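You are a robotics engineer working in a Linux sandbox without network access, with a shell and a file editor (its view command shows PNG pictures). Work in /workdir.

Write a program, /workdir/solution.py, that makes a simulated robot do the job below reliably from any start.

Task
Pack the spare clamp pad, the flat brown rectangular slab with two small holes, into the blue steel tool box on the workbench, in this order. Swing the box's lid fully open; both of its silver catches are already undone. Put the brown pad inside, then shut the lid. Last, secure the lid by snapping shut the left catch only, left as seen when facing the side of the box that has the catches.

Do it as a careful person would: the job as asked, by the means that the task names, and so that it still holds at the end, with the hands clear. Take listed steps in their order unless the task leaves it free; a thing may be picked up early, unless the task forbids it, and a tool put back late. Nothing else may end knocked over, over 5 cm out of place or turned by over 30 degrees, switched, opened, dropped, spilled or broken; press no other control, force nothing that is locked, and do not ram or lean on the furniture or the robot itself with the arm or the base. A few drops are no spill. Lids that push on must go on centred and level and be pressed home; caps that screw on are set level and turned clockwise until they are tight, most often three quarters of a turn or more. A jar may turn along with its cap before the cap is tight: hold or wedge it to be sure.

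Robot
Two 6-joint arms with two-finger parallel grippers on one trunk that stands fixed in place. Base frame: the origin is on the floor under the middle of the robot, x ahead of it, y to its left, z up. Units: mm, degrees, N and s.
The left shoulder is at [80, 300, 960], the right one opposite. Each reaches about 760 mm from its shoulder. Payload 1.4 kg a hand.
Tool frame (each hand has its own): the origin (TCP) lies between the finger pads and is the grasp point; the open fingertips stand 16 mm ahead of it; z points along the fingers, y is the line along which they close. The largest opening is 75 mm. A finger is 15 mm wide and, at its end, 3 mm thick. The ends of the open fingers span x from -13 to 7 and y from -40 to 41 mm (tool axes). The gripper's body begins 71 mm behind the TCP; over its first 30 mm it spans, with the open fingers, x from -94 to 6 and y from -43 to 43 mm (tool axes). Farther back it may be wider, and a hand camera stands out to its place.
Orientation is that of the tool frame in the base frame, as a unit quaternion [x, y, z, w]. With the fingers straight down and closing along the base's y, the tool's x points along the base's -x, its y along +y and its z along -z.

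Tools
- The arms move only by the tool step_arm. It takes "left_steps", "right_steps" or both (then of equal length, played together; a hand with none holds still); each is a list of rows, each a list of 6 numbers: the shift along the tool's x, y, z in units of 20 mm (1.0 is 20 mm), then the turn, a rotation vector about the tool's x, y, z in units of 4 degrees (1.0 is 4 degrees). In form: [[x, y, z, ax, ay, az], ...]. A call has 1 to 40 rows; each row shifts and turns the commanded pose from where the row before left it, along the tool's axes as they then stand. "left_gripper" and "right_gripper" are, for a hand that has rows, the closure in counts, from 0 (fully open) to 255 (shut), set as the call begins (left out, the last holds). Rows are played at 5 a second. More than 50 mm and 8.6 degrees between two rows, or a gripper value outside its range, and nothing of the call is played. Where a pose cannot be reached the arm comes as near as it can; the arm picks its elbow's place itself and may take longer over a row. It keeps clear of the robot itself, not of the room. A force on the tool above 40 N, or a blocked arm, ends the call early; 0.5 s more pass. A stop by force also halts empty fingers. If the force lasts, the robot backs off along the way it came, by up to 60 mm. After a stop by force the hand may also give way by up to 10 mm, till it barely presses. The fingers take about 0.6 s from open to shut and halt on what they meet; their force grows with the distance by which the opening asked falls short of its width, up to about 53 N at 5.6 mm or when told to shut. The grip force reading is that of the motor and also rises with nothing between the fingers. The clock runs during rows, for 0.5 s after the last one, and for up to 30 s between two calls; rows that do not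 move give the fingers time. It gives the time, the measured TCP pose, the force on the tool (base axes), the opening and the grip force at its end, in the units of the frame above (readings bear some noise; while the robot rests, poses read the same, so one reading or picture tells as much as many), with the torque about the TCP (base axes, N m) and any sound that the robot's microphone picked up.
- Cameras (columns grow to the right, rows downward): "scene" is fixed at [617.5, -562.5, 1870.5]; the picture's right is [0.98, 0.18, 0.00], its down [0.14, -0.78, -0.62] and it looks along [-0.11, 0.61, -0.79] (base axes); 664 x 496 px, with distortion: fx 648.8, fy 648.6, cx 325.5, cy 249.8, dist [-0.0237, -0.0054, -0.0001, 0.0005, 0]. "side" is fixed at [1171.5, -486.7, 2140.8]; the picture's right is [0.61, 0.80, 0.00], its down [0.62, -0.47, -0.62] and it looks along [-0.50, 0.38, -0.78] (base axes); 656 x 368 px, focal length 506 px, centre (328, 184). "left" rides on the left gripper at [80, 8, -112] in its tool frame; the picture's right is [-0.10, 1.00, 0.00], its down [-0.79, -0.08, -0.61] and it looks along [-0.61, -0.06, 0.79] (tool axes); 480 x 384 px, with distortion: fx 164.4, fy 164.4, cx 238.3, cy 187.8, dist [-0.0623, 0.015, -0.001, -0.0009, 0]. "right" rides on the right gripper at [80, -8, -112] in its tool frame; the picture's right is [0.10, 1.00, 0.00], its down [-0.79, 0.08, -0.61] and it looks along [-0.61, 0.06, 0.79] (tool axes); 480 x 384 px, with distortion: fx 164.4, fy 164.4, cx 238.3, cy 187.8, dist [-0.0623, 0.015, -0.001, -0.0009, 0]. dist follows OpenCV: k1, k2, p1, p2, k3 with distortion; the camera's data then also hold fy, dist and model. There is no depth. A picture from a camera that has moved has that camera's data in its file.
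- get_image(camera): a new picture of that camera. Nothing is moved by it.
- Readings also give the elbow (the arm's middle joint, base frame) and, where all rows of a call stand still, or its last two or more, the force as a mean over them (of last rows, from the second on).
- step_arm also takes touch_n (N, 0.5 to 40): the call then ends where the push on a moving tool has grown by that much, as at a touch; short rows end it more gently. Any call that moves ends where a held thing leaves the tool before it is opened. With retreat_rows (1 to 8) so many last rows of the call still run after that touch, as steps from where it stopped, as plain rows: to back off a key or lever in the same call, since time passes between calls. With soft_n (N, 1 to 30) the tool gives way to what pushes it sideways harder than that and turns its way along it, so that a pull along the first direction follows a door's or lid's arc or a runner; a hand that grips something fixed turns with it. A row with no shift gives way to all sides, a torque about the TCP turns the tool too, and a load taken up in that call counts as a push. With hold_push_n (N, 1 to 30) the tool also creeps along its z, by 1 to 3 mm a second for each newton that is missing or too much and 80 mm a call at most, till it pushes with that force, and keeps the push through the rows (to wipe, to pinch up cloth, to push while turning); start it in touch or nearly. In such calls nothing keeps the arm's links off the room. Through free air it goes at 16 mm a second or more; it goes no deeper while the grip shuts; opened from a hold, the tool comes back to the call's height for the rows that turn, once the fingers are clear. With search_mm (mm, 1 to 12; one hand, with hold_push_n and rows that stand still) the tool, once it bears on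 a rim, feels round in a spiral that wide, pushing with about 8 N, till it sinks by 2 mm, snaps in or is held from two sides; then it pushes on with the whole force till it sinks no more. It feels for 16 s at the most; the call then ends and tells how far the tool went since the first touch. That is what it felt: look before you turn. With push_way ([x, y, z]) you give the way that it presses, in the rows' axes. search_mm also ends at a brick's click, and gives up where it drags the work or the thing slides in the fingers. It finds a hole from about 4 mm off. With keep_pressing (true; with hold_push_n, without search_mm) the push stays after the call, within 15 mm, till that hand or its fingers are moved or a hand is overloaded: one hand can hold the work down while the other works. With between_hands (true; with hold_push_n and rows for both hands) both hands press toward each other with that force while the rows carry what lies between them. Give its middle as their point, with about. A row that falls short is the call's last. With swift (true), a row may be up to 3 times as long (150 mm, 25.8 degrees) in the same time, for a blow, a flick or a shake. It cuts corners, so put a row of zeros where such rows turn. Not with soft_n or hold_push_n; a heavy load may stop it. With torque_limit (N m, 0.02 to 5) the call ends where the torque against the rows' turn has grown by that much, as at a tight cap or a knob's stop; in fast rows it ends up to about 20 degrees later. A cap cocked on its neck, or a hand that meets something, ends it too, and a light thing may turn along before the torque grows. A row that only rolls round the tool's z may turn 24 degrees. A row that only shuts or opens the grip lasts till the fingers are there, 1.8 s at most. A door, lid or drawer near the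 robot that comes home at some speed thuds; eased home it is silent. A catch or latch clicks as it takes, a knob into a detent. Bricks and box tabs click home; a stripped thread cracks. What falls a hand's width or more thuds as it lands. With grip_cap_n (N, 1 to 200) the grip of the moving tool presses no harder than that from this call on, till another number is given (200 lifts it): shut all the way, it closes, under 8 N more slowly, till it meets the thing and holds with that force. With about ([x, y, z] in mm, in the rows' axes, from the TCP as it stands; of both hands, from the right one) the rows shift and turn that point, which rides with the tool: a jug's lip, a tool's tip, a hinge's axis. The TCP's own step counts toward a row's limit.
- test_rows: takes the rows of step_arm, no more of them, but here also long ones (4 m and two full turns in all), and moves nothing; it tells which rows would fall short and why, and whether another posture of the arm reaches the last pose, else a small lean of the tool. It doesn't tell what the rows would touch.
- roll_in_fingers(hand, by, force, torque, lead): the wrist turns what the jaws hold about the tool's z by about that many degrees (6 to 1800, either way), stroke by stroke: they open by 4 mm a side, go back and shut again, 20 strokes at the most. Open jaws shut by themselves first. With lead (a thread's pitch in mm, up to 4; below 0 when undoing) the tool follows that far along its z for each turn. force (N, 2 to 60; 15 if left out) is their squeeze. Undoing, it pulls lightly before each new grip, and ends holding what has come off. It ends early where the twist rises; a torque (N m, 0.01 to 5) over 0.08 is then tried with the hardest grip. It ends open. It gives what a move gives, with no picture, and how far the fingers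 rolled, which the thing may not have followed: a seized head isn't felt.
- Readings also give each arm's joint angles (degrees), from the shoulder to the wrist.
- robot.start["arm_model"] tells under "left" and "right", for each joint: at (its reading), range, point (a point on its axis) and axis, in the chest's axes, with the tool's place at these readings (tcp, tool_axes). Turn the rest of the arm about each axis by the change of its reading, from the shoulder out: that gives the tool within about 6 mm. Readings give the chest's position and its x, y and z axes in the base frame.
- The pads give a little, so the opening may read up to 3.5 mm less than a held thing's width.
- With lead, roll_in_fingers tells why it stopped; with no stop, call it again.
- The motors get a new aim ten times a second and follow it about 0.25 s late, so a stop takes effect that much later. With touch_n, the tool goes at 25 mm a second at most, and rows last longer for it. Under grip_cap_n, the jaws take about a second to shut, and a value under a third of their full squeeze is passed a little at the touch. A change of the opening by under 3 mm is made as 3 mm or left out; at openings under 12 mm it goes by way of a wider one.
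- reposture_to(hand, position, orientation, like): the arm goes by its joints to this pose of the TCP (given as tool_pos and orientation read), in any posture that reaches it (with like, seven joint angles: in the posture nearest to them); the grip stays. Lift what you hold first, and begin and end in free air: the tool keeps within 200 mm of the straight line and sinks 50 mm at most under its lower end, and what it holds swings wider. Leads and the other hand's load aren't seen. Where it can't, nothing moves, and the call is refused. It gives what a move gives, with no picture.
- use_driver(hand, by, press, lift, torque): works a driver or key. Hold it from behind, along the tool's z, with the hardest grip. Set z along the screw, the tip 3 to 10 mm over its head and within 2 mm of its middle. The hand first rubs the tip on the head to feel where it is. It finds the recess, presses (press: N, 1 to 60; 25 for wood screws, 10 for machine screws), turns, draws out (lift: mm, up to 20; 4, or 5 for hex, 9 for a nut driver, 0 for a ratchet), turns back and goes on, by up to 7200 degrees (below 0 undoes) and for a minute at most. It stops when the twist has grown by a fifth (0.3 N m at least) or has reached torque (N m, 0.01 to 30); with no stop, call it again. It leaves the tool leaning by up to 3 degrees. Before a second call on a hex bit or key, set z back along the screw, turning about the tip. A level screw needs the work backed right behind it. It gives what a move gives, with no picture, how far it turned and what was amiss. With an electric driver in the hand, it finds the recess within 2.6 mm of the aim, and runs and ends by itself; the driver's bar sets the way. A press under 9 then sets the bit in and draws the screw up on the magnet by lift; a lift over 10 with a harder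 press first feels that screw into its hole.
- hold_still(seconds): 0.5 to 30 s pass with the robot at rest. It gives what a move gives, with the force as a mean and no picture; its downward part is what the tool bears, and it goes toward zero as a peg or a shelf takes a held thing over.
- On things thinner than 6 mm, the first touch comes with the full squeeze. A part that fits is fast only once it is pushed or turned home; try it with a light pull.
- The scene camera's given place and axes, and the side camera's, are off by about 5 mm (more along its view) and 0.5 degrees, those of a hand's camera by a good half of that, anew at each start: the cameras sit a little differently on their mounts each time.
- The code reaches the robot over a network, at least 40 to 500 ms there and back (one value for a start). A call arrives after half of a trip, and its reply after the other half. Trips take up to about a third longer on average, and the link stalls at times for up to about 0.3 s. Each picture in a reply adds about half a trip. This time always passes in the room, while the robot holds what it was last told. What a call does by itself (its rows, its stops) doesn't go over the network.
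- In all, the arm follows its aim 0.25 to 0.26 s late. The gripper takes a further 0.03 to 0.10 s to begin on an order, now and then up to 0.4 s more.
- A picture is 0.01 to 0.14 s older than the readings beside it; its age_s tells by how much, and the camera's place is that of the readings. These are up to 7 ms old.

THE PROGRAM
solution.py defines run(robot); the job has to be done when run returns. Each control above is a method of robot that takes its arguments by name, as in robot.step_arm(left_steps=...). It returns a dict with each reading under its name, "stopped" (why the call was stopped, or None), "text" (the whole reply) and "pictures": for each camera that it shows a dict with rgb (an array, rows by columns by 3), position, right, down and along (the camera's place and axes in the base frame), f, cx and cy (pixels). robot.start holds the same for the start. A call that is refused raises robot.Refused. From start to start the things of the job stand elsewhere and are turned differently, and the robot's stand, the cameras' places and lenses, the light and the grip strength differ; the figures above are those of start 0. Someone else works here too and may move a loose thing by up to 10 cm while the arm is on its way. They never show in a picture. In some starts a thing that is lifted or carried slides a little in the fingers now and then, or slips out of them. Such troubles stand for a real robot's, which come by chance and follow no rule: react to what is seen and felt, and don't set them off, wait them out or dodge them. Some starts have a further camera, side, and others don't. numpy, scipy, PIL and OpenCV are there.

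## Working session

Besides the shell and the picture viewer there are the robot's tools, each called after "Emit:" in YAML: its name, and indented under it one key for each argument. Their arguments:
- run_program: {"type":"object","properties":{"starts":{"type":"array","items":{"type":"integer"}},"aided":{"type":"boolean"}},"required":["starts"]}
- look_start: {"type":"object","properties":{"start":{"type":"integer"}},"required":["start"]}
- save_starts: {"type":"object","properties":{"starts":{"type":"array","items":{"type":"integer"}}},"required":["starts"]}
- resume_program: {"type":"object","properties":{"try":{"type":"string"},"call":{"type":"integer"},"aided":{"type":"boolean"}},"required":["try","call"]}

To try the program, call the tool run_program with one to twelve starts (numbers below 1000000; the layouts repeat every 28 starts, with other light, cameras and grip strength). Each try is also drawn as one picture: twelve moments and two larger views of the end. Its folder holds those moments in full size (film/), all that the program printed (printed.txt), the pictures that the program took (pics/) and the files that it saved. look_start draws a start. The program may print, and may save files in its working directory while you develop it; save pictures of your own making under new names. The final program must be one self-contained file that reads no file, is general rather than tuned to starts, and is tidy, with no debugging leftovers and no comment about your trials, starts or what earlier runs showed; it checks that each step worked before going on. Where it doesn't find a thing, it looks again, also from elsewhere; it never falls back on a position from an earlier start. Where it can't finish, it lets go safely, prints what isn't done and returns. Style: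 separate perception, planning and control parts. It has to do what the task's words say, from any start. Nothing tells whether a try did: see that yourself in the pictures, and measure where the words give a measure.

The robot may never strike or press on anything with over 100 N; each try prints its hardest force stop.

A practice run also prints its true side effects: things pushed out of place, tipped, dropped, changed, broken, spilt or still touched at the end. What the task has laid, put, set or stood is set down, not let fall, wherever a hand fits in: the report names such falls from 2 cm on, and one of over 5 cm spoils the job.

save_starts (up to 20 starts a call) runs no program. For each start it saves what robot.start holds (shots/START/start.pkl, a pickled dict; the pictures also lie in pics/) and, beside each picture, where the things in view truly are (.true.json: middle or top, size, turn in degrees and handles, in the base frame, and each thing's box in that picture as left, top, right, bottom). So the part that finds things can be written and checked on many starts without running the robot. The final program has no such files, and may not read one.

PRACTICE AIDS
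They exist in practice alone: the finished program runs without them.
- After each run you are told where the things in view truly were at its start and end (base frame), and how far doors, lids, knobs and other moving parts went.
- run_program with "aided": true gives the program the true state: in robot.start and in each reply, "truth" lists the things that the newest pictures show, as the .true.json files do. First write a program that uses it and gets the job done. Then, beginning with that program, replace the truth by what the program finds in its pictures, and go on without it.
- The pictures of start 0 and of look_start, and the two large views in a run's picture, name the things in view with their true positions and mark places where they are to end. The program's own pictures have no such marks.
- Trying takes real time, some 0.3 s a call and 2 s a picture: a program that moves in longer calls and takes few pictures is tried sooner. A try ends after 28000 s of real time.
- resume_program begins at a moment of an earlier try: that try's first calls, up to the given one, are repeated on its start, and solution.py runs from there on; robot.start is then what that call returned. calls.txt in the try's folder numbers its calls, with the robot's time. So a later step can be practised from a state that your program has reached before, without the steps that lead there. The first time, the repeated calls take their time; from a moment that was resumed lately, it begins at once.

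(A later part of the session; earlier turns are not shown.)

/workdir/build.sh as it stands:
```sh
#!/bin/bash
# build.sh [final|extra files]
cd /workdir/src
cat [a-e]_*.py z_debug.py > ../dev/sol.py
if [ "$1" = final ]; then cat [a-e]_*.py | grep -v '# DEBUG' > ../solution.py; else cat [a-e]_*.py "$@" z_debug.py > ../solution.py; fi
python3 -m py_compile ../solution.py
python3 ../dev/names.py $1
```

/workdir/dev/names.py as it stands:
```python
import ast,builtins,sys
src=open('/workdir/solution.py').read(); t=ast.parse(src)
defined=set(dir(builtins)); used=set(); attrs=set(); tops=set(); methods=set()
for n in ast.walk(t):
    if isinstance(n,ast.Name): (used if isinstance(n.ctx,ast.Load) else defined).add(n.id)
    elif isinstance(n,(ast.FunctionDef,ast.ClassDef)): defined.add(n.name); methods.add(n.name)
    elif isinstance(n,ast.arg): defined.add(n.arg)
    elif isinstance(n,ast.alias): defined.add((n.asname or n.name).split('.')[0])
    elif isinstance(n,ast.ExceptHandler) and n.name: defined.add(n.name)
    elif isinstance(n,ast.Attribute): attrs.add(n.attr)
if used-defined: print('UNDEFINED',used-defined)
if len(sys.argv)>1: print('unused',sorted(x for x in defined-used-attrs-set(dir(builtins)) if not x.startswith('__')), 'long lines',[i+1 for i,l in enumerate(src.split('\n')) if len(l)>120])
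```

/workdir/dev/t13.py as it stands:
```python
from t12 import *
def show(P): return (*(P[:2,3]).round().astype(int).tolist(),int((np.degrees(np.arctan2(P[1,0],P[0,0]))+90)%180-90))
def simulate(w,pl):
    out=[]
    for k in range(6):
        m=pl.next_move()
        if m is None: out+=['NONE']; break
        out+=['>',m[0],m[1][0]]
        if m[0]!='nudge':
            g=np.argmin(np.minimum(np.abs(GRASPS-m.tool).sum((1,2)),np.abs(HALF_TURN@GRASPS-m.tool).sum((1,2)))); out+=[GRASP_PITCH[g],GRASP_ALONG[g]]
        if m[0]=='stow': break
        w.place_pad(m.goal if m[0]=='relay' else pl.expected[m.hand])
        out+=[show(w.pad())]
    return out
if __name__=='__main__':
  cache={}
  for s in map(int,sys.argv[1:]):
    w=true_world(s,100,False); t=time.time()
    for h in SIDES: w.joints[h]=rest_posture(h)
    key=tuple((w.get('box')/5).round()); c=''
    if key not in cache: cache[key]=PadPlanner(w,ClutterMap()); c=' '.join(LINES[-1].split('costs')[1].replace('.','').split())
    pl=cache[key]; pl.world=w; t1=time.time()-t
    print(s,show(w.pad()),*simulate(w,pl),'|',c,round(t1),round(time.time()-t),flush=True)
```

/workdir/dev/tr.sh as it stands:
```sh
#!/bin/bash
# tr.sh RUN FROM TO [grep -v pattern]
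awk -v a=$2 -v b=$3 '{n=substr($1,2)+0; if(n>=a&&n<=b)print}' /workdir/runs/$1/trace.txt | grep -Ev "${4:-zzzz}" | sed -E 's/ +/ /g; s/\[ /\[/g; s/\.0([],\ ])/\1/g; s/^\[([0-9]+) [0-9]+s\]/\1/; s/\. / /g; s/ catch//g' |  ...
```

Emit:
run_program:
  starts: [504004,532004,560006,588024,616001,644002,672005,700008,728011,756018,784021,812027]

```text
start 504004: the program ran to its end; ended at 268 s after 121 calls; force stops 0; side effects: none; picture: runs/027_start504004/film.png
truly, at the start (base frame, mm): tool box lid middle [604.0, 301.0, 1060.0], turned to -0.0 degrees (shut 0.0, open 100.0); spare clamp pad middle [530.0, 130.0, 909.0], turned -128.0 degrees; tool box middle [604.0, 297.0, 971.0], turned 0.0 degrees; tool box left catch middle [463.0, 193.0, 1002.0], turned to 80.0 degrees (shut 0.0, open 80.0); washer middle [490.0, -180.0, 901.0], turned -90.0 degrees; washer middle [490.0, -145.0, 901.0], turned -90.0 degrees; washer middle [490.0, -110.0, 901.0], turned -90.0 degrees; washer middle [525.0, -145.0, 901.0], turned -90.0 degrees; washer middle [525.0, -110.0, 901.0], turned -90.0 degrees; measuring jug middle [650.0, -270.0, 972.0], turned 110.0 degrees; bolt middle [670.0, -110.0, 909.0], turned -98.0 degrees; right workbench drawer middle [598.0, 1.0, 778.0], slid to 0.0 (shut 0.0, open 415.0); bolt middle [702.0, -110.0, 909.0], turned -92.0 degrees; marker pen middle [620.0, 650.0, 909.0], turned -82.0 degrees
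truly, at the end (base frame, mm): tool box lid middle [604.0, 289.0, 1051.0], turned to -0.0 degrees (shut 0.0, open 100.0); spare clamp pad middle [706.0, 293.0, 912.0], turned 173.0 degrees; tool box middle [604.0, 292.0, 962.0], turned 0.0 degrees; tool box left catch middle [483.0, 187.0, 1019.0], turned to 0.0 degrees (shut 0.0, open 80.0); washer middle [490.0, -180.0, 901.0], turned -90.0 degrees; washer middle [490.0, -145.0, 901.0], turned -90.0 degrees; measuring jug middle [650.0, -270.0, 972.0], turned 110.0 degrees; washer middle [525.0, -145.0, 901.0], turned -90.0 degrees; washer middle [490.0, -110.0, 901.0], turned -90.0 degrees; washer middle [525.0, -110.0, 901.0], turned -90.0 degrees; marker pen middle [620.0, 650.0, 909.0], turned -82.0 degrees
truly, parts that move: tool box lid turns from 0 (shut) to 100 (open) degrees: -0 at the start, -0 to 100 on the way, -0 at the end; tool box left catch turns from 0 (shut) to 80 (open) degrees: 80 at the start, -0 to 80 on the way, 0 at the end; right workbench drawer slides from 0 (shut) to 415 (open) mm: 0 at the start, 0 to 0 on the way, 0 at the end; left workbench drawer slides from 0 (shut) to 415 (open) mm: 0 at the start, 0 to 0 on the way, 0 at the end; tool box right catch turns from 0 (shut) to 80 (open) degrees: 79.9 at the start, 79.9 to 80 on the way, 80 at the end
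Done.

start 532004: the program ran to its end; ended at 284 s after 120 calls; force stops 0; side effects: none; picture: runs/027_start532004/film.png
truly, at the start (base frame, mm): tool box lid middle [604.0, 301.0, 1060.0], turned to -0.0 degrees (shut 0.0, open 100.0); spare clamp pad middle [530.0, 130.0, 909.0], turned -128.0 degrees; tool box middle [604.0, 297.0, 971.0], turned 0.0 degrees; tool box left catch middle [463.0, 193.0, 1002.0], turned to 80.0 degrees (shut 0.0, open 80.0); washer middle [490.0, -180.0, 901.0], turned -90.0 degrees; washer middle [490.0, -145.0, 901.0], turned -90.0 degrees; washer middle [490.0, -110.0, 901.0], turned -90.0 degrees; washer middle [525.0, -145.0, 901.0], turned -90.0 degrees; washer middle [525.0, -110.0, 901.0], turned -90.0 degrees; measuring jug middle [650.0, -270.0, 972.0], turned 110.0 degrees; bolt middle [670.0, -110.0, 909.0], turned -98.0 degrees; right workbench drawer middle [598.0, 1.0, 778.0], slid to 0.0 (shut 0.0, open 415.0); bolt middle [702.0, -110.0, 909.0], turned -92.0 degrees; marker pen middle [620.0, 650.0, 909.0], turned -82.0 degrees
truly, at the end (base frame, mm): tool box lid middle [606.0, 298.0, 1051.0], turned to -0.0 degrees (shut 0.0, open 100.0); spare clamp pad middle [666.0, 304.0, 912.0], turned 180.0 degrees; tool box middle [606.0, 301.0, 962.0], turned 1.0 degrees; tool box left catch middle [487.0, 193.0, 1019.0], turned to 0.0 degrees (shut 0.0, open 80.0); washer middle [490.0, -180.0, 901.0], turned -90.0 degrees; washer middle [490.0, -145.0, 901.0], turned -90.0 degrees; measuring jug middle [650.0, -270.0, 972.0], turned 110.0 degrees; washer middle [525.0, -145.0, 901.0], turned -90.0 degrees; washer middle [490.0, -110.0, 901.0], turned -90.0 degrees; washer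 middle [525.0, -110.0, 901.0], turned -90.0 degrees; marker pen middle [620.0, 650.0, 909.0], turned -82.0 degrees
truly, parts that move: tool box lid turns from 0 (shut) to 100 (open) degrees: -0 at the start, -0 to 100 on the way, -0 at the end; tool box left catch turns from 0 (shut) to 80 (open) degrees: 80 at the start, -0 to 80 on the way, 0 at the end; right workbench drawer slides from 0 (shut) to 415 (open) mm: 0 at the start, 0 to 0 on the way, 0 at the end; left workbench drawer slides from 0 (shut) to 415 (open) mm: 0 at the start, 0 to 0 on the way, 0 at the end; tool box right catch turns from 0 (shut) to 80 (open) degrees: 79.9 at the start, 79.9 to 80 on the way, 80 at the end
Done.

start 560006: the program ran to its end; ended at 315 s after 144 calls; force stops 0; side effects: none; picture: runs/027_start560006/film.png
truly, at the start (base frame, mm): tool box lid middle [704.0, 1.0, 1060.0], turned to -0.0 degrees (shut 0.0, open 100.0); spare clamp pad middle [567.0, -161.0, 909.0], turned 47.0 degrees; tool box middle [704.0, -4.0, 971.0], turned -1.0 degrees; tool box left catch middle [562.0, -106.0, 1003.0], turned to 80.0 degrees (shut 0.0, open 80.0); washer middle [590.0, -410.0, 901.0], turned -90.0 degrees; washer middle [590.0, -445.0, 901.0], turned -90.0 degrees; washer middle [625.0, -410.0, 901.0], turned -90.0 degrees; washer middle [590.0, -480.0, 901.0], turned -90.0 degrees; washer middle [625.0, -445.0, 901.0], turned -90.0 degrees; right workbench drawer middle [698.0, -299.0, 778.0], slid to 0.0 (shut 0.0, open 415.0); left workbench drawer middle [698.0, 359.0, 778.0], slid to 0.0 (shut 0.0, open 415.0); marker pen middle [720.0, 350.0, 909.0], turned -82.0 degrees; parts scale tare button middle [624.0, 575.0, 919.0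], slid to -0.0 (shut 0.0, open 2.0); bolt middle [770.0, -410.0, 909.0], turned -98.0 degrees; bolt middle [802.0, -410.0, 909.0], turned -92.0 degrees; sponge middle [830.0, 230.0, 916.0]
truly, at the end (base frame, mm): tool box lid middle [704.0, -14.0, 1051.0], turned to -0.0 degrees (shut 0.0, open 100.0); spare clamp pad middle [665.0, -17.0, 912.0], turned 20.0 degrees; tool box middle [704.0, -11.0, 962.0], turned -1.0 degrees; tool box left catch middle [582.0, -115.0, 1019.0], turned to 0.0 degrees (shut 0.0, open 80.0); washer middle [590.0, -410.0, 901.0], turned -90.0 degrees; washer middle [590.0, -445.0, 901.0], turned -90.0 degrees; washer middle [590.0, -480.0, 901.0], turned -90.0 degrees; washer middle [625.0, -410.0, 901.0], turned -90.0 degrees; washer middle [625.0, -445.0, 901.0], turned -90.0 degrees; marker pen middle [720.0, 350.0, 909.0], turned -82.0 degrees
truly, parts that move: tool box lid turns from 0 (shut) to 100 (open) degrees: -0 at the start, -0 to 100 on the way, -0 at the end; tool box left catch turns from 0 (shut) to 80 (open) degrees: 80 at the start, -0 to 80 on the way, 0 at the end; right workbench drawer slides from 0 (shut) to 415 (open) mm: 0 at the start, 0 to 0 on the way, 0 at the end; left workbench drawer slides from 0 (shut) to 415 (open) mm: 0 at the start, 0 to 0 on the way, 0 at the end; parts scale tare button slides from 0 (shut) to 2 (open) mm: -0 at the start, -0 to -0 on the way, -0 at the end; tool box right catch turns from 0 (shut) to 80 (open) degrees: 80 at the start, 80 to 80 on the way, 80 at the end
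Done.

start 588024: the program ran to its end; ended at 409 s after 170 calls; force stops 0; side effects: none; picture: runs/027_start588024/film.png
truly, at the start (base frame, mm): tool box lid middle [655.0, 6.0, 1061.0], turned to -0.0 degrees (shut 0.0, open 100.0); spare clamp pad middle [539.0, -120.0, 909.0], turned -164.0 degrees; tool box middle [655.0, 0.0, 972.0], turned -1.0 degrees; tool box left catch middle [512.0, -100.0, 1005.0], turned to 79.8 degrees (shut 0.0, open 80.0); washer middle [540.0, -410.0, 901.0], turned -90.0 degrees; washer middle [540.0, -445.0, 901.0], turned -90.0 degrees; washer middle [575.0, -410.0, 901.0], turned -90.0 degrees; washer middle [575.0, -445.0, 901.0], turned -90.0 degrees; washer middle [540.0, -480.0, 901.0], turned -90.0 degrees; right workbench drawer middle [648.0, -299.0, 778.0], slid to 0.0 (shut 0.0, open 415.0); marker pen middle [670.0, 350.0, 909.0], turned -82.0 degrees; left workbench drawer middle [648.0, 359.0, 778.0], slid to 0.0 (shut 0.0, open 415.0); parts scale tare button middle [574.0, 575.0, 919.0], slid to -0.0 (shut 0.0, open 2.0); bolt middle [720.0, -410.0, 909.0], turned -98.0 degrees; bolt middle [752.0, -410.0, 909.0], turned -92.0 degrees; sponge middle [780.0, 230.0, 916.0]
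truly, at the end (base frame, mm): tool box lid middle [655.0, -11.0, 1051.0], turned to -0.0 degrees (shut 0.0, open 100.0); spare clamp pad middle [648.0, -6.0, 912.0], turned -162.0 degrees; tool box middle [655.0, -7.0, 962.0], turned -1.0 degrees; tool box left catch middle [532.0, -111.0, 1019.0], turned to 0.0 degrees (shut 0.0, open 80.0); washer middle [540.0, -410.0, 901.0], turned -90.0 degrees; washer middle [540.0, -445.0, 901.0], turned -90.0 degrees; washer middle [540.0, -480.0, 901.0], turned -90.0 degrees; washer middle [575.0, -410.0, 901.0], turned -90.0 degrees; washer middle [575.0, -445.0, 901.0], turned -90.0 degrees; parts scale tare button middle [574.0, 575.0, 919.0], slid to -0.0 (shut 0.0, open 2.0); marker pen middle [670.0, 350.0, 909.0], turned -82.0 degrees; measuring jug middle [700.0, -570.0, 972.0], turned 110.0 degrees; bolt middle [720.0, -410.0, 909.0], turned -98.0 degrees; parts scale middle [660.0, 630.0, 909.0], turned -90.0 degrees; left workbench drawer middle [648.0, 359.0, 778.0], slid to 0.0 (shut 0.0, open 415.0)
truly, parts that move: tool box lid turns from 0 (shut) to 100 (open) degrees: -0 at the start, -0 to 100 on the way, -0 at the end; tool box left catch turns from 0 (shut) to 80 (open) degrees: 79.8 at the start, -0 to 80 on the way, 0 at the end; right workbench drawer slides from 0 (shut) to 415 (open) mm: 0 at the start, 0 to 0 on the way, 0 at the end; left workbench drawer slides from 0 (shut) to 415 (open) mm: 0 at the start, 0 to 0 on the way, 0 at the end; parts scale tare button slides from 0 (shut) to 2 (open) mm: -0 at the start, -0 to -0 on the way, -0 at the end; tool box right catch turns from 0 (shut) to 80 (open) degrees: 80 at the start, 80 to 80 on the way, 80 at the end
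Done.

start 616001: the program ran to its end; ended at 433 s after 175 calls; force stops 0; side effects: none; picture: runs/027_start616001/film.png
truly, at the start (base frame, mm): tool box lid middle [655.0, 238.0, 1051.0], turned to -0.0 degrees (shut 0.0, open 100.0); spare clamp pad middle [559.0, 79.0, 909.0], turned 152.0 degrees; tool box middle [655.0, 241.0, 962.0], turned 0.0 degrees; tool box left catch middle [514.0, 135.0, 984.0], turned to 80.0 degrees (shut 0.0, open 80.0); washer middle [540.0, -230.0, 901.0], turned -90.0 degrees; washer middle [540.0, -195.0, 901.0], turned -90.0 degrees; washer middle [540.0, -160.0, 901.0], turned -90.0 degrees; washer middle [575.0, -195.0, 901.0], turned -90.0 degrees; washer middle [575.0, -160.0, 901.0], turned -90.0 degrees; measuring jug middle [700.0, -320.0, 972.0], turned 110.0 degrees; bolt middle [720.0, -160.0, 909.0], turned -98.0 degrees; right workbench drawer middle [648.0, -49.0, 778.0], slid to 0.0 (shut 0.0, open 415.0); bolt middle [752.0, -160.0, 909.0], turned -92.0 degrees; bolt middle [784.0, -160.0, 909.0], turned -86.0 degrees; bolt middle [816.0, -160.0, 909.0], turned -80.0 degrees
truly, at the end (base frame, mm): tool box lid middle [656.0, 239.0, 1051.0], turned to -0.0 degrees (shut 0.0, open 100.0); spare clamp pad middle [696.0, 245.0, 912.0], turned -179.0 degrees; tool box middle [656.0, 243.0, 962.0], turned 0.0 degrees; tool box left catch middle [535.0, 136.0, 1019.0], turned to 0.0 degrees (shut 0.0, open 80.0); washer middle [540.0, -230.0, 901.0], turned -90.0 degrees; washer middle [540.0, -195.0, 901.0], turned -90.0 degrees; washer middle [575.0, -195.0, 901.0], turned -90.0 degrees; washer middle [540.0, -160.0, 901.0], turned -90.0 degrees; washer middle [575.0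, -160.0, 901.0], turned -90.0 degrees; measuring jug middle [700.0, -320.0, 972.0], turned 110.0 degrees; marker pen middle [670.0, 600.0, 909.0], turned -82.0 degrees
truly, parts that move: tool box lid turns from 0 (shut) to 100 (open) degrees: -0 at the start, -0 to 100 on the way, -0 at the end; tool box left catch turns from 0 (shut) to 80 (open) degrees: 80 at the start, -0 to 80 on the way, 0 at the end; right workbench drawer slides from 0 (shut) to 415 (open) mm: 0 at the start, 0 to 0 on the way, 0 at the end; tool box right catch turns from 0 (shut) to 80 (open) degrees: 80 at the start, 80 to 80 on the way, 80 at the end
Setback: the right hand was stopped
Setback: the right hand was stopped
Setback: the right hand was stopped
Setback: the right hand was stopped
Done.

start 644002: the program ran to its end; ended at 354 s after 145 calls; force stops 0; side effects: none; picture: runs/027_start644002/film.png
truly, at the start (base frame, mm): tool box lid middle [655.0, 138.0, 1051.0], turned to -0.0 degrees (shut 0.0, open 100.0); spare clamp pad middle [483.0, -219.0, 909.0], turned -90.0 degrees; tool box middle [655.0, 141.0, 962.0], turned 0.0 degrees; tool box left catch middle [514.0, 35.0, 984.0], turned to 80.0 degrees (shut 0.0, open 80.0); washer middle [540.0, -295.0, 901.0], turned -90.0 degrees; washer middle [540.0, -330.0, 901.0], turned -90.0 degrees; washer middle [540.0, -260.0, 901.0], turned -90.0 degrees; washer middle [575.0, -295.0, 901.0], turned -90.0 degrees; washer middle [575.0, -260.0, 901.0], turned -90.0 degrees; right workbench drawer middle [648.0, -149.0, 778.0], slid to 0.0 (shut 0.0, open 415.0); left workbench drawer middle [648.0, 509.0, 778.0], slid to 0.0 (shut 0.0, open 415.0); marker pen middle [670.0, 500.0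, 909.0], turned -82.0 degrees; bolt middle [720.0, -260.0, 909.0], turned -98.0 degrees; measuring jug middle [700.0, -420.0, 972.0], turned 110.0 degrees; bolt middle [752.0, -260.0, 909.0], turned -92.0 degrees
truly, at the end (base frame, mm): tool box lid middle [655.0, 138.0, 1051.0], turned to -0.0 degrees (shut 0.0, open 100.0); spare clamp pad middle [692.0, 147.0, 912.0], turned -179.0 degrees; tool box middle [655.0, 142.0, 962.0], turned 0.0 degrees; tool box left catch middle [535.0, 35.0, 1019.0], turned to 0.0 degrees (shut 0.0, open 80.0); washer middle [540.0, -330.0, 901.0], turned -90.0 degrees; washer middle [540.0, -295.0, 901.0], turned -90.0 degrees; washer middle [540.0, -260.0, 901.0], turned -90.0 degrees; washer middle [575.0, -295.0, 901.0], turned -90.0 degrees; washer middle [575.0, -260.0, 901.0], turned -90.0 degrees; measuring jug middle [700.0, -420.0, 972.0], turned 110.0 degrees; marker pen middle [670.0, 500.0, 909.0], turned -82.0 degrees; parts scale tare button middle [574.0, 725.0, 919.0], slid to -0.0 (shut 0.0, open 2.0)
truly, parts that move: tool box lid turns from 0 (shut) to 100 (open) degrees: -0 at the start, -0 to 100 on the way, -0 at the end; tool box left catch turns from 0 (shut) to 80 (open) degrees: 80 at the start, -0 to 80 on the way, 0 at the end; right workbench drawer slides from 0 (shut) to 415 (open) mm: 0 at the start, 0 to 0 on the way, 0 at the end; left workbench drawer slides from 0 (shut) to 415 (open) mm: 0 at the start, 0 to 0 on the way, 0 at the end; parts scale tare button slides from 0 (shut) to 2 (open) mm: -0 at the start, -0 to -0 on the way, -0 at the end; tool box right catch turns from 0 (shut) to 80 (open) degrees: 80 at the start, 80 to 80 on the way, 80 at the end
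Done.

start 672005: the program ran to its end; ended at 307 s after 125 calls; force stops 0; side effects: none; picture: runs/027_start672005/film.png
truly, at the start (base frame, mm): tool box lid middle [605.0, 88.0, 1051.0], turned to -0.0 degrees (shut 0.0, open 100.0); spare clamp pad middle [495.0, -129.0, 909.0], turned 122.0 degrees; tool box middle [605.0, 91.0, 962.0], turned 0.0 degrees; tool box left catch middle [464.0, -15.0, 984.0], turned to 80.0 degrees (shut 0.0, open 80.0); washer middle [490.0, -310.0, 901.0], turned -90.0 degrees; washer middle [490.0, -345.0, 901.0], turned -90.0 degrees; washer middle [490.0, -380.0, 901.0], turned -90.0 degrees; washer middle [525.0, -310.0, 901.0], turned -90.0 degrees; washer middle [525.0, -345.0, 901.0], turned -90.0 degrees; right workbench drawer middle [598.0, -199.0, 778.0], slid to 0.0 (shut 0.0, open 415.0); marker pen middle [620.0, 450.0, 909.0], turned -82.0 degrees; left workbench drawer middle [598.0, 459.0, 778.0], slid to 0.0 (shut 0.0, open 415.0); bolt middle [670.0, -310.0, 909.0], turned -98.0 degrees; bolt middle [702.0, -310.0, 909.0], turned -92.0 degrees; measuring jug middle [650.0, -470.0, 972.0], turned 110.0 degrees; sponge middle [730.0, 330.0, 916.0]
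truly, at the end (base frame, mm): tool box lid middle [605.0, 88.0, 1051.0], turned to -0.0 degrees (shut 0.0, open 100.0); spare clamp pad middle [558.0, 82.0, 912.0], turned -160.0 degrees; tool box middle [605.0, 91.0, 962.0], turned 0.0 degrees; tool box left catch middle [485.0, -15.0, 1019.0], turned to 0.0 degrees (shut 0.0, open 80.0); washer middle [490.0, -380.0, 901.0], turned -90.0 degrees; washer middle [490.0, -345.0, 901.0], turned -90.0 degrees; washer middle [490.0, -310.0, 901.0], turned -90.0 degrees; washer middle [525.0, -345.0, 901.0], turned -90.0 degrees; washer middle [525.0, -310.0, 901.0], turned -90.0 degrees; marker pen middle [620.0, 450.0, 909.0], turned -82.0 degrees; measuring jug middle [650.0, -470.0, 972.0], turned 110.0 degrees; bolt middle [670.0, -310.0, 909.0], turned -98.0 degrees; left workbench drawer middle [598.0, 459.0, 778.0], slid to 0.0 (shut 0.0, open 415.0); bolt middle [702.0, -310.0, 909.0], turned -92.0 degrees; sponge middle [730.0, 330.0, 916.0]; inspection stamp middle [730.0, 530.0, 939.0], turned -90.0 degrees
truly, parts that move: tool box lid turns from 0 (shut) to 100 (open) degrees: -0 at the start, -0 to 100 on the way, -0 at the end; tool box left catch turns from 0 (shut) to 80 (open) degrees: 80 at the start, -0 to 80 on the way, 0 at the end; right workbench drawer slides from 0 (shut) to 415 (open) mm: 0 at the start, 0 to 0 on the way, 0 at the end; left workbench drawer slides from 0 (shut) to 415 (open) mm: 0 at the start, 0 to 0 on the way, 0 at the end; parts scale tare button slides from 0 (shut) to 2 (open) mm: -0 at the start, -0 to -0 on the way, -0 at the end; tool box right catch turns from 0 (shut) to 80 (open) degrees: 80 at the start, 80 to 80 on the way, 80 at the end
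Done.

start 700008: the program ran to its end; ended at 396 s after 153 calls; force stops 0; side effects: none; picture: runs/027_start700008/film.png
truly, at the start (base frame, mm): tool box lid middle [655.0, 138.0, 1051.0], turned to -0.0 degrees (shut 0.0, open 100.0); spare clamp pad middle [608.0, -66.0, 909.0], turned -159.0 degrees; tool box middle [655.0, 141.0, 962.0], turned 0.0 degrees; tool box left catch middle [514.0, 35.0, 984.0], turned to 80.0 degrees (shut 0.0, open 80.0); washer middle [540.0, -295.0, 901.0], turned -90.0 degrees; washer middle [540.0, -330.0, 901.0], turned -90.0 degrees; washer middle [540.0, -260.0, 901.0], turned -90.0 degrees; washer middle [575.0, -295.0, 901.0], turned -90.0 degrees; washer middle [575.0, -260.0, 901.0], turned -90.0 degrees; right workbench drawer middle [648.0, -149.0, 778.0], slid to 0.0 (shut 0.0, open 415.0); bolt middle [720.0, -260.0, 909.0], turned -98.0 degrees; measuring jug middle [700.0, -420.0, 972.0], turned 110.0 degrees; bolt middle [752.0, -260.0, 909.0], turned -92.0 degrees; bolt middle [784.0, -260.0, 909.0], turned -86.0 degrees; left workbench drawer middle [648.0, 509.0, 778.0], slid to 0.0 (shut 0.0, open 415.0); marker pen middle [670.0, 500.0, 909.0], turned -82.0 degrees
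truly, at the end (base frame, mm): tool box lid middle [655.0, 138.0, 1051.0], turned to -0.0 degrees (shut 0.0, open 100.0); spare clamp pad middle [656.0, 144.0, 912.0], turned 169.0 degrees; tool box middle [655.0, 142.0, 962.0], turned 0.0 degrees; tool box left catch middle [535.0, 35.0, 1019.0], turned to 0.0 degrees (shut 0.0, open 80.0); washer middle [540.0, -330.0, 901.0], turned -90.0 degrees; washer middle [540.0, -295.0, 901.0], turned -90.0 degrees; washer middle [540.0, -260.0, 901.0], turned -90.0 degrees; washer middle [575.0, -295.0, 901.0], turned -90.0 degrees; washer middle [575.0, -260.0, 901.0], turned -90.0 degrees; measuring jug middle [700.0, -420.0, 972.0], turned 110.0 degrees; marker pen middle [670.0, 500.0, 909.0], turned -82.0 degrees
truly, parts that move: tool box lid turns from 0 (shut) to 100 (open) degrees: -0 at the start, -0 to 100 on the way, -0 at the end; tool box left catch turns from 0 (shut) to 80 (open) degrees: 80 at the start, -0 to 80 on the way, 0 at the end; right workbench drawer slides from 0 (shut) to 415 (open) mm: 0 at the start, 0 to 0 on the way, 0 at the end; left workbench drawer slides from 0 (shut) to 415 (open) mm: 0 at the start, 0 to 0 on the way, 0 at the end; parts scale tare button slides from 0 (shut) to 2 (open) mm: -0 at the start, -0 to -0 on the way, -0 at the end; tool box right catch turns from 0 (shut) to 80 (open) degrees: 80 at the start, 80 to 80 on the way, 80 at the end
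Setback: the pad has slipped out of the fingers
Done.

start 728011: the program ran to its end; ended at 294 s after 122 calls; force stops 0; side effects: none; picture: runs/027_start728011/film.png
truly, at the start (base frame, mm): tool box lid middle [655.0, 38.0, 1051.0], turned to -0.0 degrees (shut 0.0, open 100.0); spare clamp pad middle [613.0, -180.0, 909.0], turned -109.0 degrees; tool box middle [655.0, 41.0, 962.0], turned 0.0 degrees; tool box left catch middle [514.0, -65.0, 984.0], turned to 80.0 degrees (shut 0.0, open 80.0); washer middle [540.0, -360.0, 901.0], turned -90.0 degrees; washer middle [540.0, -395.0, 901.0], turned -90.0 degrees; washer middle [575.0, -360.0, 901.0], turned -90.0 degrees; washer middle [540.0, -430.0, 901.0], turned -90.0 degrees; washer middle [575.0, -395.0, 901.0], turned -90.0 degrees; right workbench drawer middle [648.0, -249.0, 778.0], slid to 0.0 (shut 0.0, open 415.0); marker pen middle [670.0, 400.0, 909.0], turned -82.0 degrees; left workbench drawer middle [648.0, 409.0, 778.0], slid to 0.0 (shut 0.0, open 415.0); bolt middle [720.0, -360.0, 909.0], turned -98.0 degrees; bolt middle [752.0, -360.0, 909.0], turned -92.0 degrees; parts scale tare button middle [574.0, 625.0, 919.0], slid to -0.0 (shut 0.0, open 2.0); sponge middle [780.0, 280.0, 916.0]
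truly, at the end (base frame, mm): tool box lid middle [655.0, 38.0, 1051.0], turned to -0.0 degrees (shut 0.0, open 100.0); spare clamp pad middle [645.0, 43.0, 912.0], turned -161.0 degrees; tool box middle [655.0, 42.0, 962.0], turned 0.0 degrees; tool box left catch middle [535.0, -65.0, 1019.0], turned to 0.0 degrees (shut 0.0, open 80.0); washer middle [540.0, -395.0, 901.0], turned -90.0 degrees; washer middle [540.0, -430.0, 901.0], turned -90.0 degrees; washer middle [540.0, -360.0, 901.0], turned -90.0 degrees; washer middle [575.0, -395.0, 901.0], turned -90.0 degrees; washer middle [575.0, -360.0, 901.0], turned -90.0 degrees; parts scale tare button middle [574.0, 625.0, 919.0], slid to -0.0 (shut 0.0, open 2.0); marker pen middle [670.0, 400.0, 909.0], turned -82.0 degrees; measuring jug middle [700.0, -520.0, 972.0], turned 110.0 degrees; bolt middle [720.0, -360.0, 909.0], turned -98.0 degrees
truly, parts that move: tool box lid turns from 0 (shut) to 100 (open) degrees: -0 at the start, -0 to 100 on the way, -0 at the end; tool box left catch turns from 0 (shut) to 80 (open) degrees: 80 at the start, -0 to 80 on the way, 0 at the end; right workbench drawer slides from 0 (shut) to 415 (open) mm: 0 at the start, 0 to 0 on the way, 0 at the end; left workbench drawer slides from 0 (shut) to 415 (open) mm: 0 at the start, 0 to 0 on the way, 0 at the end; parts scale tare button slides from 0 (shut) to 2 (open) mm: -0 at the start, -0 to -0 on the way, -0 at the end; tool box right catch turns from 0 (shut) to 80 (open) degrees: 80 at the start, 80 to 80 on the way, 80 at the end
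Done.

start 756018: the program ran to its end; ended at 333 s after 139 calls; force stops 0; side effects: none; picture: runs/027_start756018/film.png
truly, at the start (base frame, mm): tool box lid middle [655.0, 138.0, 1051.0], turned to -0.0 degrees (shut 0.0, open 100.0); spare clamp pad middle [562.0, -209.0, 909.0], turned -4.0 degrees; tool box middle [655.0, 141.0, 962.0], turned 0.0 degrees; tool box left catch middle [514.0, 35.0, 984.0], turned to 80.0 degrees (shut 0.0, open 80.0); washer middle [540.0, -295.0, 901.0], turned -90.0 degrees; washer middle [540.0, -330.0, 901.0], turned -90.0 degrees; washer middle [540.0, -260.0, 901.0], turned -90.0 degrees; washer middle [575.0, -295.0, 901.0], turned -90.0 degrees; washer middle [575.0, -260.0, 901.0], turned -90.0 degrees; right workbench drawer middle [648.0, -149.0, 778.0], slid to 0.0 (shut 0.0, open 415.0); bolt middle [720.0, -260.0, 909.0], turned -98.0 degrees; measuring jug middle [700.0, -420.0, 972.0], turned 110.0 degrees; bolt middle [752.0, -260.0, 909.0], turned -92.0 degrees; bolt middle [784.0, -260.0, 909.0], turned -86.0 degrees; left workbench drawer middle [648.0, 509.0, 778.0], slid to 0.0 (shut 0.0, open 415.0); marker pen middle [670.0, 500.0, 909.0], turned -82.0 degrees
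truly, at the end (base frame, mm): tool box lid middle [655.0, 138.0, 1051.0], turned to -0.0 degrees (shut 0.0, open 100.0); spare clamp pad middle [665.0, 133.0, 912.0], turned -8.0 degrees; tool box middle [655.0, 142.0, 962.0], turned 0.0 degrees; tool box left catch middle [535.0, 35.0, 1019.0], turned to 0.0 degrees (shut 0.0, open 80.0); washer middle [540.0, -330.0, 901.0], turned -90.0 degrees; washer middle [540.0, -295.0, 901.0], turned -90.0 degrees; washer middle [540.0, -260.0, 901.0], turned -90.0 degrees; washer middle [575.0, -295.0, 901.0], turned -90.0 degrees; washer middle [575.0, -260.0, 901.0], turned -90.0 degrees; measuring jug middle [700.0, -420.0, 972.0], turned 110.0 degrees; marker pen middle [670.0, 500.0, 909.0], turned -82.0 degrees
truly, parts that move: tool box lid turns from 0 (shut) to 100 (open) degrees: -0 at the start, -0 to 100 on the way, -0 at the end; tool box left catch turns from 0 (shut) to 80 (open) degrees: 80 at the start, -0 to 80 on the way, 0 at the end; right workbench drawer slides from 0 (shut) to 415 (open) mm: 0 at the start, 0 to 0 on the way, 0 at the end; left workbench drawer slides from 0 (shut) to 415 (open) mm: 0 at the start, 0 to 0 on the way, 0 at the end; parts scale tare button slides from 0 (shut) to 2 (open) mm: -0 at the start, -0 to -0 on the way, -0 at the end; tool box right catch turns from 0 (shut) to 80 (open) degrees: 80 at the start, 80 to 80 on the way, 80 at the end
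Done.

start 784021: the program ran to its end; ended at 335 s after 135 calls; force stops 0; side effects: none; picture: runs/027_start784021/film.png
truly, at the start (base frame, mm): tool box lid middle [655.0, 138.0, 1051.0], turned to -0.0 degrees (shut 0.0, open 100.0); spare clamp pad middle [539.0, -179.0, 909.0], turned -109.0 degrees; tool box middle [655.0, 141.0, 962.0], turned 0.0 degrees; tool box left catch middle [514.0, 35.0, 984.0], turned to 80.0 degrees (shut 0.0, open 80.0); washer middle [540.0, -295.0, 901.0], turned -90.0 degrees; washer middle [540.0, -330.0, 901.0], turned -90.0 degrees; washer middle [540.0, -260.0, 901.0], turned -90.0 degrees; washer middle [575.0, -295.0, 901.0], turned -90.0 degrees; washer middle [575.0, -260.0, 901.0], turned -90.0 degrees; right workbench drawer middle [648.0, -149.0, 778.0], slid to 0.0 (shut 0.0, open 415.0); bolt middle [720.0, -260.0, 909.0], turned -98.0 degrees; measuring jug middle [700.0, -420.0, 972.0], turned 110.0 degrees; bolt middle [752.0, -260.0, 909.0], turned -92.0 degrees; bolt middle [784.0, -260.0, 909.0], turned -86.0 degrees; left workbench drawer middle [648.0, 509.0, 778.0], slid to 0.0 (shut 0.0, open 415.0); marker pen middle [670.0, 500.0, 909.0], turned -82.0 degrees
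truly, at the end (base frame, mm): tool box lid middle [655.0, 138.0, 1051.0], turned to -0.0 degrees (shut 0.0, open 100.0); spare clamp pad middle [675.0, 142.0, 912.0], turned 175.0 degrees; tool box middle [655.0, 142.0, 962.0], turned 0.0 degrees; tool box left catch middle [535.0, 35.0, 1019.0], turned to 0.0 degrees (shut 0.0, open 80.0); washer middle [540.0, -330.0, 901.0], turned -90.0 degrees; washer middle [540.0, -295.0, 901.0], turned -90.0 degrees; washer middle [540.0, -260.0, 901.0], turned -90.0 degrees; washer middle [575.0, -295.0, 901.0], turned -90.0 degrees; washer middle [575.0, -260.0, 901.0], turned -90.0 degrees; measuring jug middle [700.0, -420.0, 972.0], turned 110.0 degrees; marker pen middle [670.0, 500.0, 909.0], turned -82.0 degrees; parts scale tare button middle [574.0, 725.0, 919.0], slid to -0.0 (shut 0.0, open 2.0); bolt middle [720.0, -260.0, 909.0], turned -98.0 degrees
truly, parts that move: tool box lid turns from 0 (shut) to 100 (open) degrees: -0 at the start, -0 to 100 on the way, -0 at the end; tool box left catch turns from 0 (shut) to 80 (open) degrees: 80 at the start, -0 to 80 on the way, 0 at the end; right workbench drawer slides from 0 (shut) to 415 (open) mm: 0 at the start, 0 to 0 on the way, 0 at the end; left workbench drawer slides from 0 (shut) to 415 (open) mm: 0 at the start, 0 to 0 on the way, 0 at the end; parts scale tare button slides from 0 (shut) to 2 (open) mm: -0 at the start, -0 to -0 on the way, -0 at the end; tool box right catch turns from 0 (shut) to 80 (open) degrees: 80 at the start, 80 to 80 on the way, 80 at the end
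Done.

start 812027: the program ran to its end; ended at 323 s after 138 calls; force stops 0; side effects: none; picture: runs/027_start812027/film.png
truly, at the start (base frame, mm): tool box lid middle [605.0, 138.0, 1051.0], turned to -0.0 degrees (shut 0.0, open 100.0); spare clamp pad middle [563.0, -167.0, 909.0], turned 109.0 degrees; tool box middle [605.0, 141.0, 962.0], turned 0.0 degrees; tool box left catch middle [464.0, 35.0, 984.0], turned to 80.0 degrees (shut 0.0, open 80.0); washer middle [490.0, -295.0, 901.0], turned -90.0 degrees; washer middle [490.0, -330.0, 901.0], turned -90.0 degrees; washer middle [490.0, -260.0, 901.0], turned -90.0 degrees; washer middle [525.0, -295.0, 901.0], turned -90.0 degrees; washer middle [525.0, -260.0, 901.0], turned -90.0 degrees; right workbench drawer middle [598.0, -149.0, 778.0], slid to 0.0 (shut 0.0, open 415.0); bolt middle [670.0, -260.0, 909.0], turned -98.0 degrees; marker pen middle [620.0, 500.0, 909.0], turned -82.0 degrees; left workbench drawer middle [598.0, 509.0, 778.0], slid to 0.0 (shut 0.0, open 415.0); measuring jug middle [650.0, -420.0, 972.0], turned 110.0 degrees; bolt middle [702.0, -260.0, 909.0], turned -92.0 degrees; bolt middle [734.0, -260.0, 909.0], turned -86.0 degrees
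truly, at the end (base frame, mm): tool box lid middle [606.0, 139.0, 1051.0], turned to -0.0 degrees (shut 0.0, open 100.0); spare clamp pad middle [616.0, 141.0, 912.0], turned -178.0 degrees; tool box middle [606.0, 142.0, 962.0], turned 0.0 degrees; tool box left catch middle [486.0, 36.0, 1019.0], turned to 0.0 degrees (shut 0.0, open 80.0); washer middle [490.0, -330.0, 901.0], turned -90.0 degrees; washer middle [490.0, -295.0, 901.0], turned -90.0 degrees; washer middle [490.0, -260.0, 901.0], turned -90.0 degrees; washer middle [525.0, -295.0, 901.0], turned -90.0 degrees; washer middle [525.0, -260.0, 901.0], turned -90.0 degrees; measuring jug middle [650.0, -420.0, 972.0], turned 110.0 degrees; marker pen middle [620.0, 500.0, 909.0], turned -82.0 degrees; bolt middle [670.0, -260.0, 909.0], turned -98.0 degrees; parts scale tare button middle [524.0, 725.0, 919.0], slid to -0.0 (shut 0.0, open 2.0); left workbench drawer middle [598.0, 509.0, 778.0], slid to 0.0 (shut 0.0, open 415.0); sponge middle [730.0, 380.0, 916.0]; bolt middle [702.0, -260.0, 909.0], turned -92.0 degrees
truly, parts that move: tool box lid turns from 0 (shut) to 100 (open) degrees: -0 at the start, -0 to 100 on the way, -0 at the end; tool box left catch turns from 0 (shut) to 80 (open) degrees: 80 at the start, -0 to 80 on the way, 0 at the end; right workbench drawer slides from 0 (shut) to 415 (open) mm: 0 at the start, 0 to 0 on the way, 0 at the end; left workbench drawer slides from 0 (shut) to 415 (open) mm: 0 at the start, 0 to 0 on the way, 0 at the end; parts scale tare button slides from 0 (shut) to 2 (open) mm: -0 at the start, -0 to -0 on the way, -0 at the end; tool box right catch turns from 0 (shut) to 80 (open) degrees: 80 at the start, 80 to 80 on the way, 80 at the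 end
Done.
```

```bash
cd /workdir && ./build.sh && ls runs/027_start616001/pics | grep png | sed 's/.png//' | tr '\n' ' '
```

```text
000_left 000_right 000_scene 000_side 004_scene 005_left 007_left 009_right 012_right 015_right 023_left 024_left 047_scene 048_scene 051_right 060_scene 061_scene 064_right 073_scene 074_scene 077_right 086_scene 087_scene 089_right 098_scene 099_scene 101_right 106_right 121_right 125_left 128_left 132_left 135_left 136_scene 137_left 142_left 144_left 149_left 151_left 152_left 165_right 183_scene 185_right 209_right 
```

Emit:
run_program:
  starts: [616001]
  aided: true

```text
start 616001: the program ran to its end; ended at 243 s after 90 calls; force stops 0; side effects: none; picture: runs/028_start616001/film.png
truly, at the start (base frame, mm): tool box lid middle [655.0, 238.0, 1051.0], turned to -0.0 degrees (shut 0.0, open 100.0); spare clamp pad middle [559.0, 79.0, 909.0], turned 152.0 degrees; tool box middle [655.0, 241.0, 962.0], turned 0.0 degrees; tool box left catch middle [514.0, 135.0, 984.0], turned to 80.0 degrees (shut 0.0, open 80.0); washer middle [540.0, -230.0, 901.0], turned -90.0 degrees; washer middle [540.0, -195.0, 901.0], turned -90.0 degrees; washer middle [540.0, -160.0, 901.0], turned -90.0 degrees; washer middle [575.0, -195.0, 901.0], turned -90.0 degrees; washer middle [575.0, -160.0, 901.0], turned -90.0 degrees; measuring jug middle [700.0, -320.0, 972.0], turned 110.0 degrees; bolt middle [720.0, -160.0, 909.0], turned -98.0 degrees; right workbench drawer middle [648.0, -49.0, 778.0], slid to 0.0 (shut 0.0, open 415.0); bolt middle [752.0, -160.0, 909.0], turned -92.0 degrees; bolt middle [784.0, -160.0, 909.0], turned -86.0 degrees; bolt middle [816.0, -160.0, 909.0], turned -80.0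 degrees
truly, at the end (base frame, mm): tool box lid middle [656.0, 385.0, 1120.0], turned to 100.0 degrees (shut 0.0, open 100.0); spare clamp pad middle [559.0, 79.0, 909.0], turned 152.0 degrees; tool box middle [656.0, 243.0, 962.0], turned 0.0 degrees; tool box left catch middle [515.0, 136.0, 984.0], turned to 80.0 degrees (shut 0.0, open 80.0); washer middle [540.0, -230.0, 901.0], turned -90.0 degrees; washer middle [540.0, -195.0, 901.0], turned -90.0 degrees; washer middle [575.0, -195.0, 901.0], turned -90.0 degrees; washer middle [540.0, -160.0, 901.0], turned -90.0 degrees; washer middle [575.0, -160.0, 901.0], turned -90.0 degrees; measuring jug middle [700.0, -320.0, 972.0], turned 110.0 degrees
truly, parts that move: tool box lid turns from 0 (shut) to 100 (open) degrees: -0 at the start, -0 to 100 on the way, 100 at the end; tool box left catch turns from 0 (shut) to 80 (open) degrees: 80 at the start, 76.4 to 80 on the way, 80 at the end; right workbench drawer slides from 0 (shut) to 415 (open) mm: 0 at the start, 0 to 0 on the way, 0 at the end; tool box right catch turns from 0 (shut) to 80 (open) degrees: 80 at the start, 80 to 80 on the way, 80 at the end
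Setback: the right hand was stopped
Setback: the right hand was stopped
Setback: the right hand was stopped
Setback: the right hand was stopped
Setback: the right hand was stopped
Couldn't put the pad inside. Not done: put the pad inside, shut the lid, snap the left catch, take the hands away
```

```bash
cd /workdir && grep -n -B3 "SETBACK" runs/028_start616001/trace.txt | sed -E 's/ +/ /g' | cut -c1-330 | head -24; grep STEP runs/028_start616001/trace.txt
```

```text
130-[46 117s] NOTE stopped in row 7 (right hand): the arm was blocked (hand on something outside); the commanded pose is now the measured one ['stopped in row 7 (right hand): the arm was blocked (hand on something outside); the commanded pose is now the measured one']
131-[46 117s] step right 7 [ 496.6 126.6 1006.5 135.8 8.5 111.5] F [-1.5 -1.1 1.5] open 0.00
132-[46 117s] lag [ 25. 33. 42. 35. 33. -13.] [-25. -33. -42. -35. -33. 13.]
133:[46 117s] SETBACK the right hand was stopped
--
156-[56 146s] NOTE stopped in row 7 (right hand): the arm was blocked (hand on something outside); the commanded pose is now the measured one ['stopped in row 7 (right hand): the arm was blocked (hand on something outside); the commanded pose is now the measured one']
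157-[56 146s] step right 7 [ 496.6 126.2 1005.8 135.9 8.4 111.9] F [-1. -1.6 1. ] open 0.00
158-[56 146s] lag [ -1. 33. 42. 35. 33. -13.] [ 1. -33. -42. -35. -33. 13.]
159:[56 146s] SETBACK the right hand was stopped
--
182-[66 175s] NOTE stopped in row 7 (right hand): the arm was blocked (hand on something outside); the commanded pose is now the measured one ['stopped in row 7 (right hand): the arm was blocked (hand on something outside); the commanded pose is now the measured one']
183-[66 175s] step right 7 [ 496.6 126.9 1007.7 135.6 8.5 111. ] F [-0.9 -0.9 1.3] open 0.00
184-[66 175s] lag [-25. 33. 42. 35. 6. -13.] [ 25. -33. -42. -35. -6. 13.]
185:[66 175s] SETBACK the right hand was stopped
--
208-[76 204s] NOTE stopped in row 7 (right hand): the arm was blocked (hand on something outside); the commanded pose is now the measured one ['stopped in row 7 (right hand): the arm was blocked (hand on something outside); the commanded pose is now the measured one']
209-[76 204s] step right 7 [ 495.7 126. 1005.1 136.2 8.3 111.9] F [-2.2 -0.5 -0.2] open 0.00
210-[76 204s] lag [ -8. 33. 42. 35. 33. -13.] [ 8. -33. -42. -35. -33. 13.]
211:[76 204s] SETBACK the right hand was stopped
--
234-[86 232s] NOTE stopped in row 7 (right hand): the arm was blocked (hand on something outside); the commanded pose is now the measured one ['stopped in row 7 (right hand): the arm was blocked (hand on something outside); the commanded pose is now the measured one']
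235-[86 232s] step right 7 [ 495.4 125.8 1005.6 136.3 8.1 112. ] F [-1.3 -1.2 0.4] open 0.00
236-[86 232s] lag [ -7. 33. 42. 35. 33. -13.] [ 7. -33. -42. -35. -33. 13.]
237:[86 232s] SETBACK the right hand was stopped
[0 0s] STEP find the tool box
[9 19s] STEP open the lid
[40 95s] STEP put the pad inside
```

```bash
cd /workdir && dev/tr.sh 028_start616001 40 46 "lag|silver|TRUE|cand" | cut -c1-140; cd dev; python3 replay.py 028_start616001 right 44 46 | cut -c1-200; grep "MOVE nudge" ../runs/0{19,26}_*/trace.txt | sed -E 's/ +/ /g' | cut -c1-150
```

```text
40 fit scene box+lid 244/248/296 chi 1.58 ok box [653.8 241.8 0.3 -0 ] lid 99.88 bench 902.63
40 fit scene box+lid 244/248/296 chi 1.64 ok box [654 241.8 0.3 -0 ] lid 99.88 bench 902.46
40 fit scene box+lid 193/213/297 chi 5.69 ok box [653.6 229.5 0.2 5.1] lid 95.61 bench 902.73
40 STEP put the pad inside
41 fit scene pad 64/72/72 chi 0.02 ok pad [558.2 78.5 911.7 152.1 0 -0 ]
41 stow costs [0 0 0 0 0 0 0 0 0 0.] [176 160 186 172 152 138 177 180 146 165.]
41 spots 468 249
41 MOVE nudge right [83.8 3.8 5 -13.7 8.2 125.4] pad [558.2 78.5 911.7 152.1 0 -0 ]
42 step right 34 [483.5 115.5 1005 136.4 8.2 115.8] F [0.5 -0.4 3.9] open 0.00
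43 fit right pad 76/76/76 chi 0.09 ok pad [558.5 78.8 911.7 152.1 -0 -0 ]
44 step right 8 [493.7 125.1 1000.2 136.6 9.3 113.8] F [-2.2 -4.1 4.4] open 0.00
45 step right 7 [493.8 125.7 997.6 136.4 8.8 113.7] F [-0.3 -1.8 7.7] open 0.00
46 NOTE stopped in row 7 (right hand): the arm was blocked (hand on something outside); the commanded pose is now the measured one ['stopped
46 step right 7 [496.6 126.6 1006.5 135.8 8.5 111.5] F [-1.5 -1.1 1.5] open 0.00
46 SETBACK the right hand was stopped
44 [-160.8 -115.8   97.6  136.3    9.3  113.9] -1.8 finger 1 catches 0; 55.0 hand 11 body 0; 129.6 wrist 0 body 0; 137.5 forearm 0 trunk 1;
45 [-160.7 -115.2   95.   136.1    8.9  113.7] -2.0 finger 1 catches 0; 53.4 hand 11 body 0; 127.5 wrist 0 body 0; 137.4 forearm 0 trunk 1;
Setback: the right hand was stopped
46 [-157.9 -114.3  104.   135.5    8.5  111.6] 0.4 finger 9 catches 2; 56.9 hand 10 catches 0; 131.6 wrist 0 body 0; 137.8 forearm 0 trunk 1;
../runs/019_start57/trace.txt:[39 90s] MOVE nudge right [ 79.8 13.9 5. 155.1 8.2 -125.4] pad [556. 79.8 910.5 151.9 0. -0. ]
../runs/026_start392001/trace.txt:[37 93s] MOVE nudge right [ 79.8 13.8 5. 154.9 8.2 -125.4] pad [555.9 78.4 909.9 152.1 -0. 0. ]
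```

```bash
cd /workdir && ls dev/*.py | tr '\n' ' '; cat dev/t18.py
```

```text
dev/common.py dev/final_a.py dev/final_b.py dev/kin.py dev/names.py dev/p1.py dev/p2.py dev/probe_head.py dev/replay.py dev/show.py dev/show2.py dev/sol.py dev/t1.py dev/t10.py dev/t11.py dev/t12.py dev/t13.py dev/t14.py dev/t15.py dev/t16.py dev/t17.py dev/t18.py dev/t19.py dev/t2.py dev/t20.py dev/t21.py dev/t22.py dev/t3.py dev/t4.py dev/t5.py dev/t6.py dev/t7.py dev/t8.py dev/t9.py dev/vis.py dev/x_miss.py from t13 import *
rng=np.random.default_rng(int(sys.argv[1])); cache={}
for n in range(int(sys.argv[2])):
    s=int(rng.integers(28))
    w=true_world(s,100,False)
    w.mean[w.index['box'][3]]=0
    for h in SIDES: w.joints[h]=rest_posture(h)
    P0=w.pad()
    while True:
        a=rng.uniform(0,7); r=rng.uniform(30,100); P=shift(r*np.cos(a),r*np.sin(a),0)@P0@turn(Z,rng.uniform(-30,30))
        if pad_overlap(w,P)<-3 and P[0,3]>bench_edge(w)+20: break
    w.place_pad(P)
    key=tuple((w.get('box')/5).round())
    if key not in cache: cache[key]=PadPlanner(w,ClutterMap())
    pl=cache[key]; pl.world=w
    print(s,w.get('box')[:2],show(P),round(pad_overlap(w,P)),*simulate(w,pl),flush=True)
```

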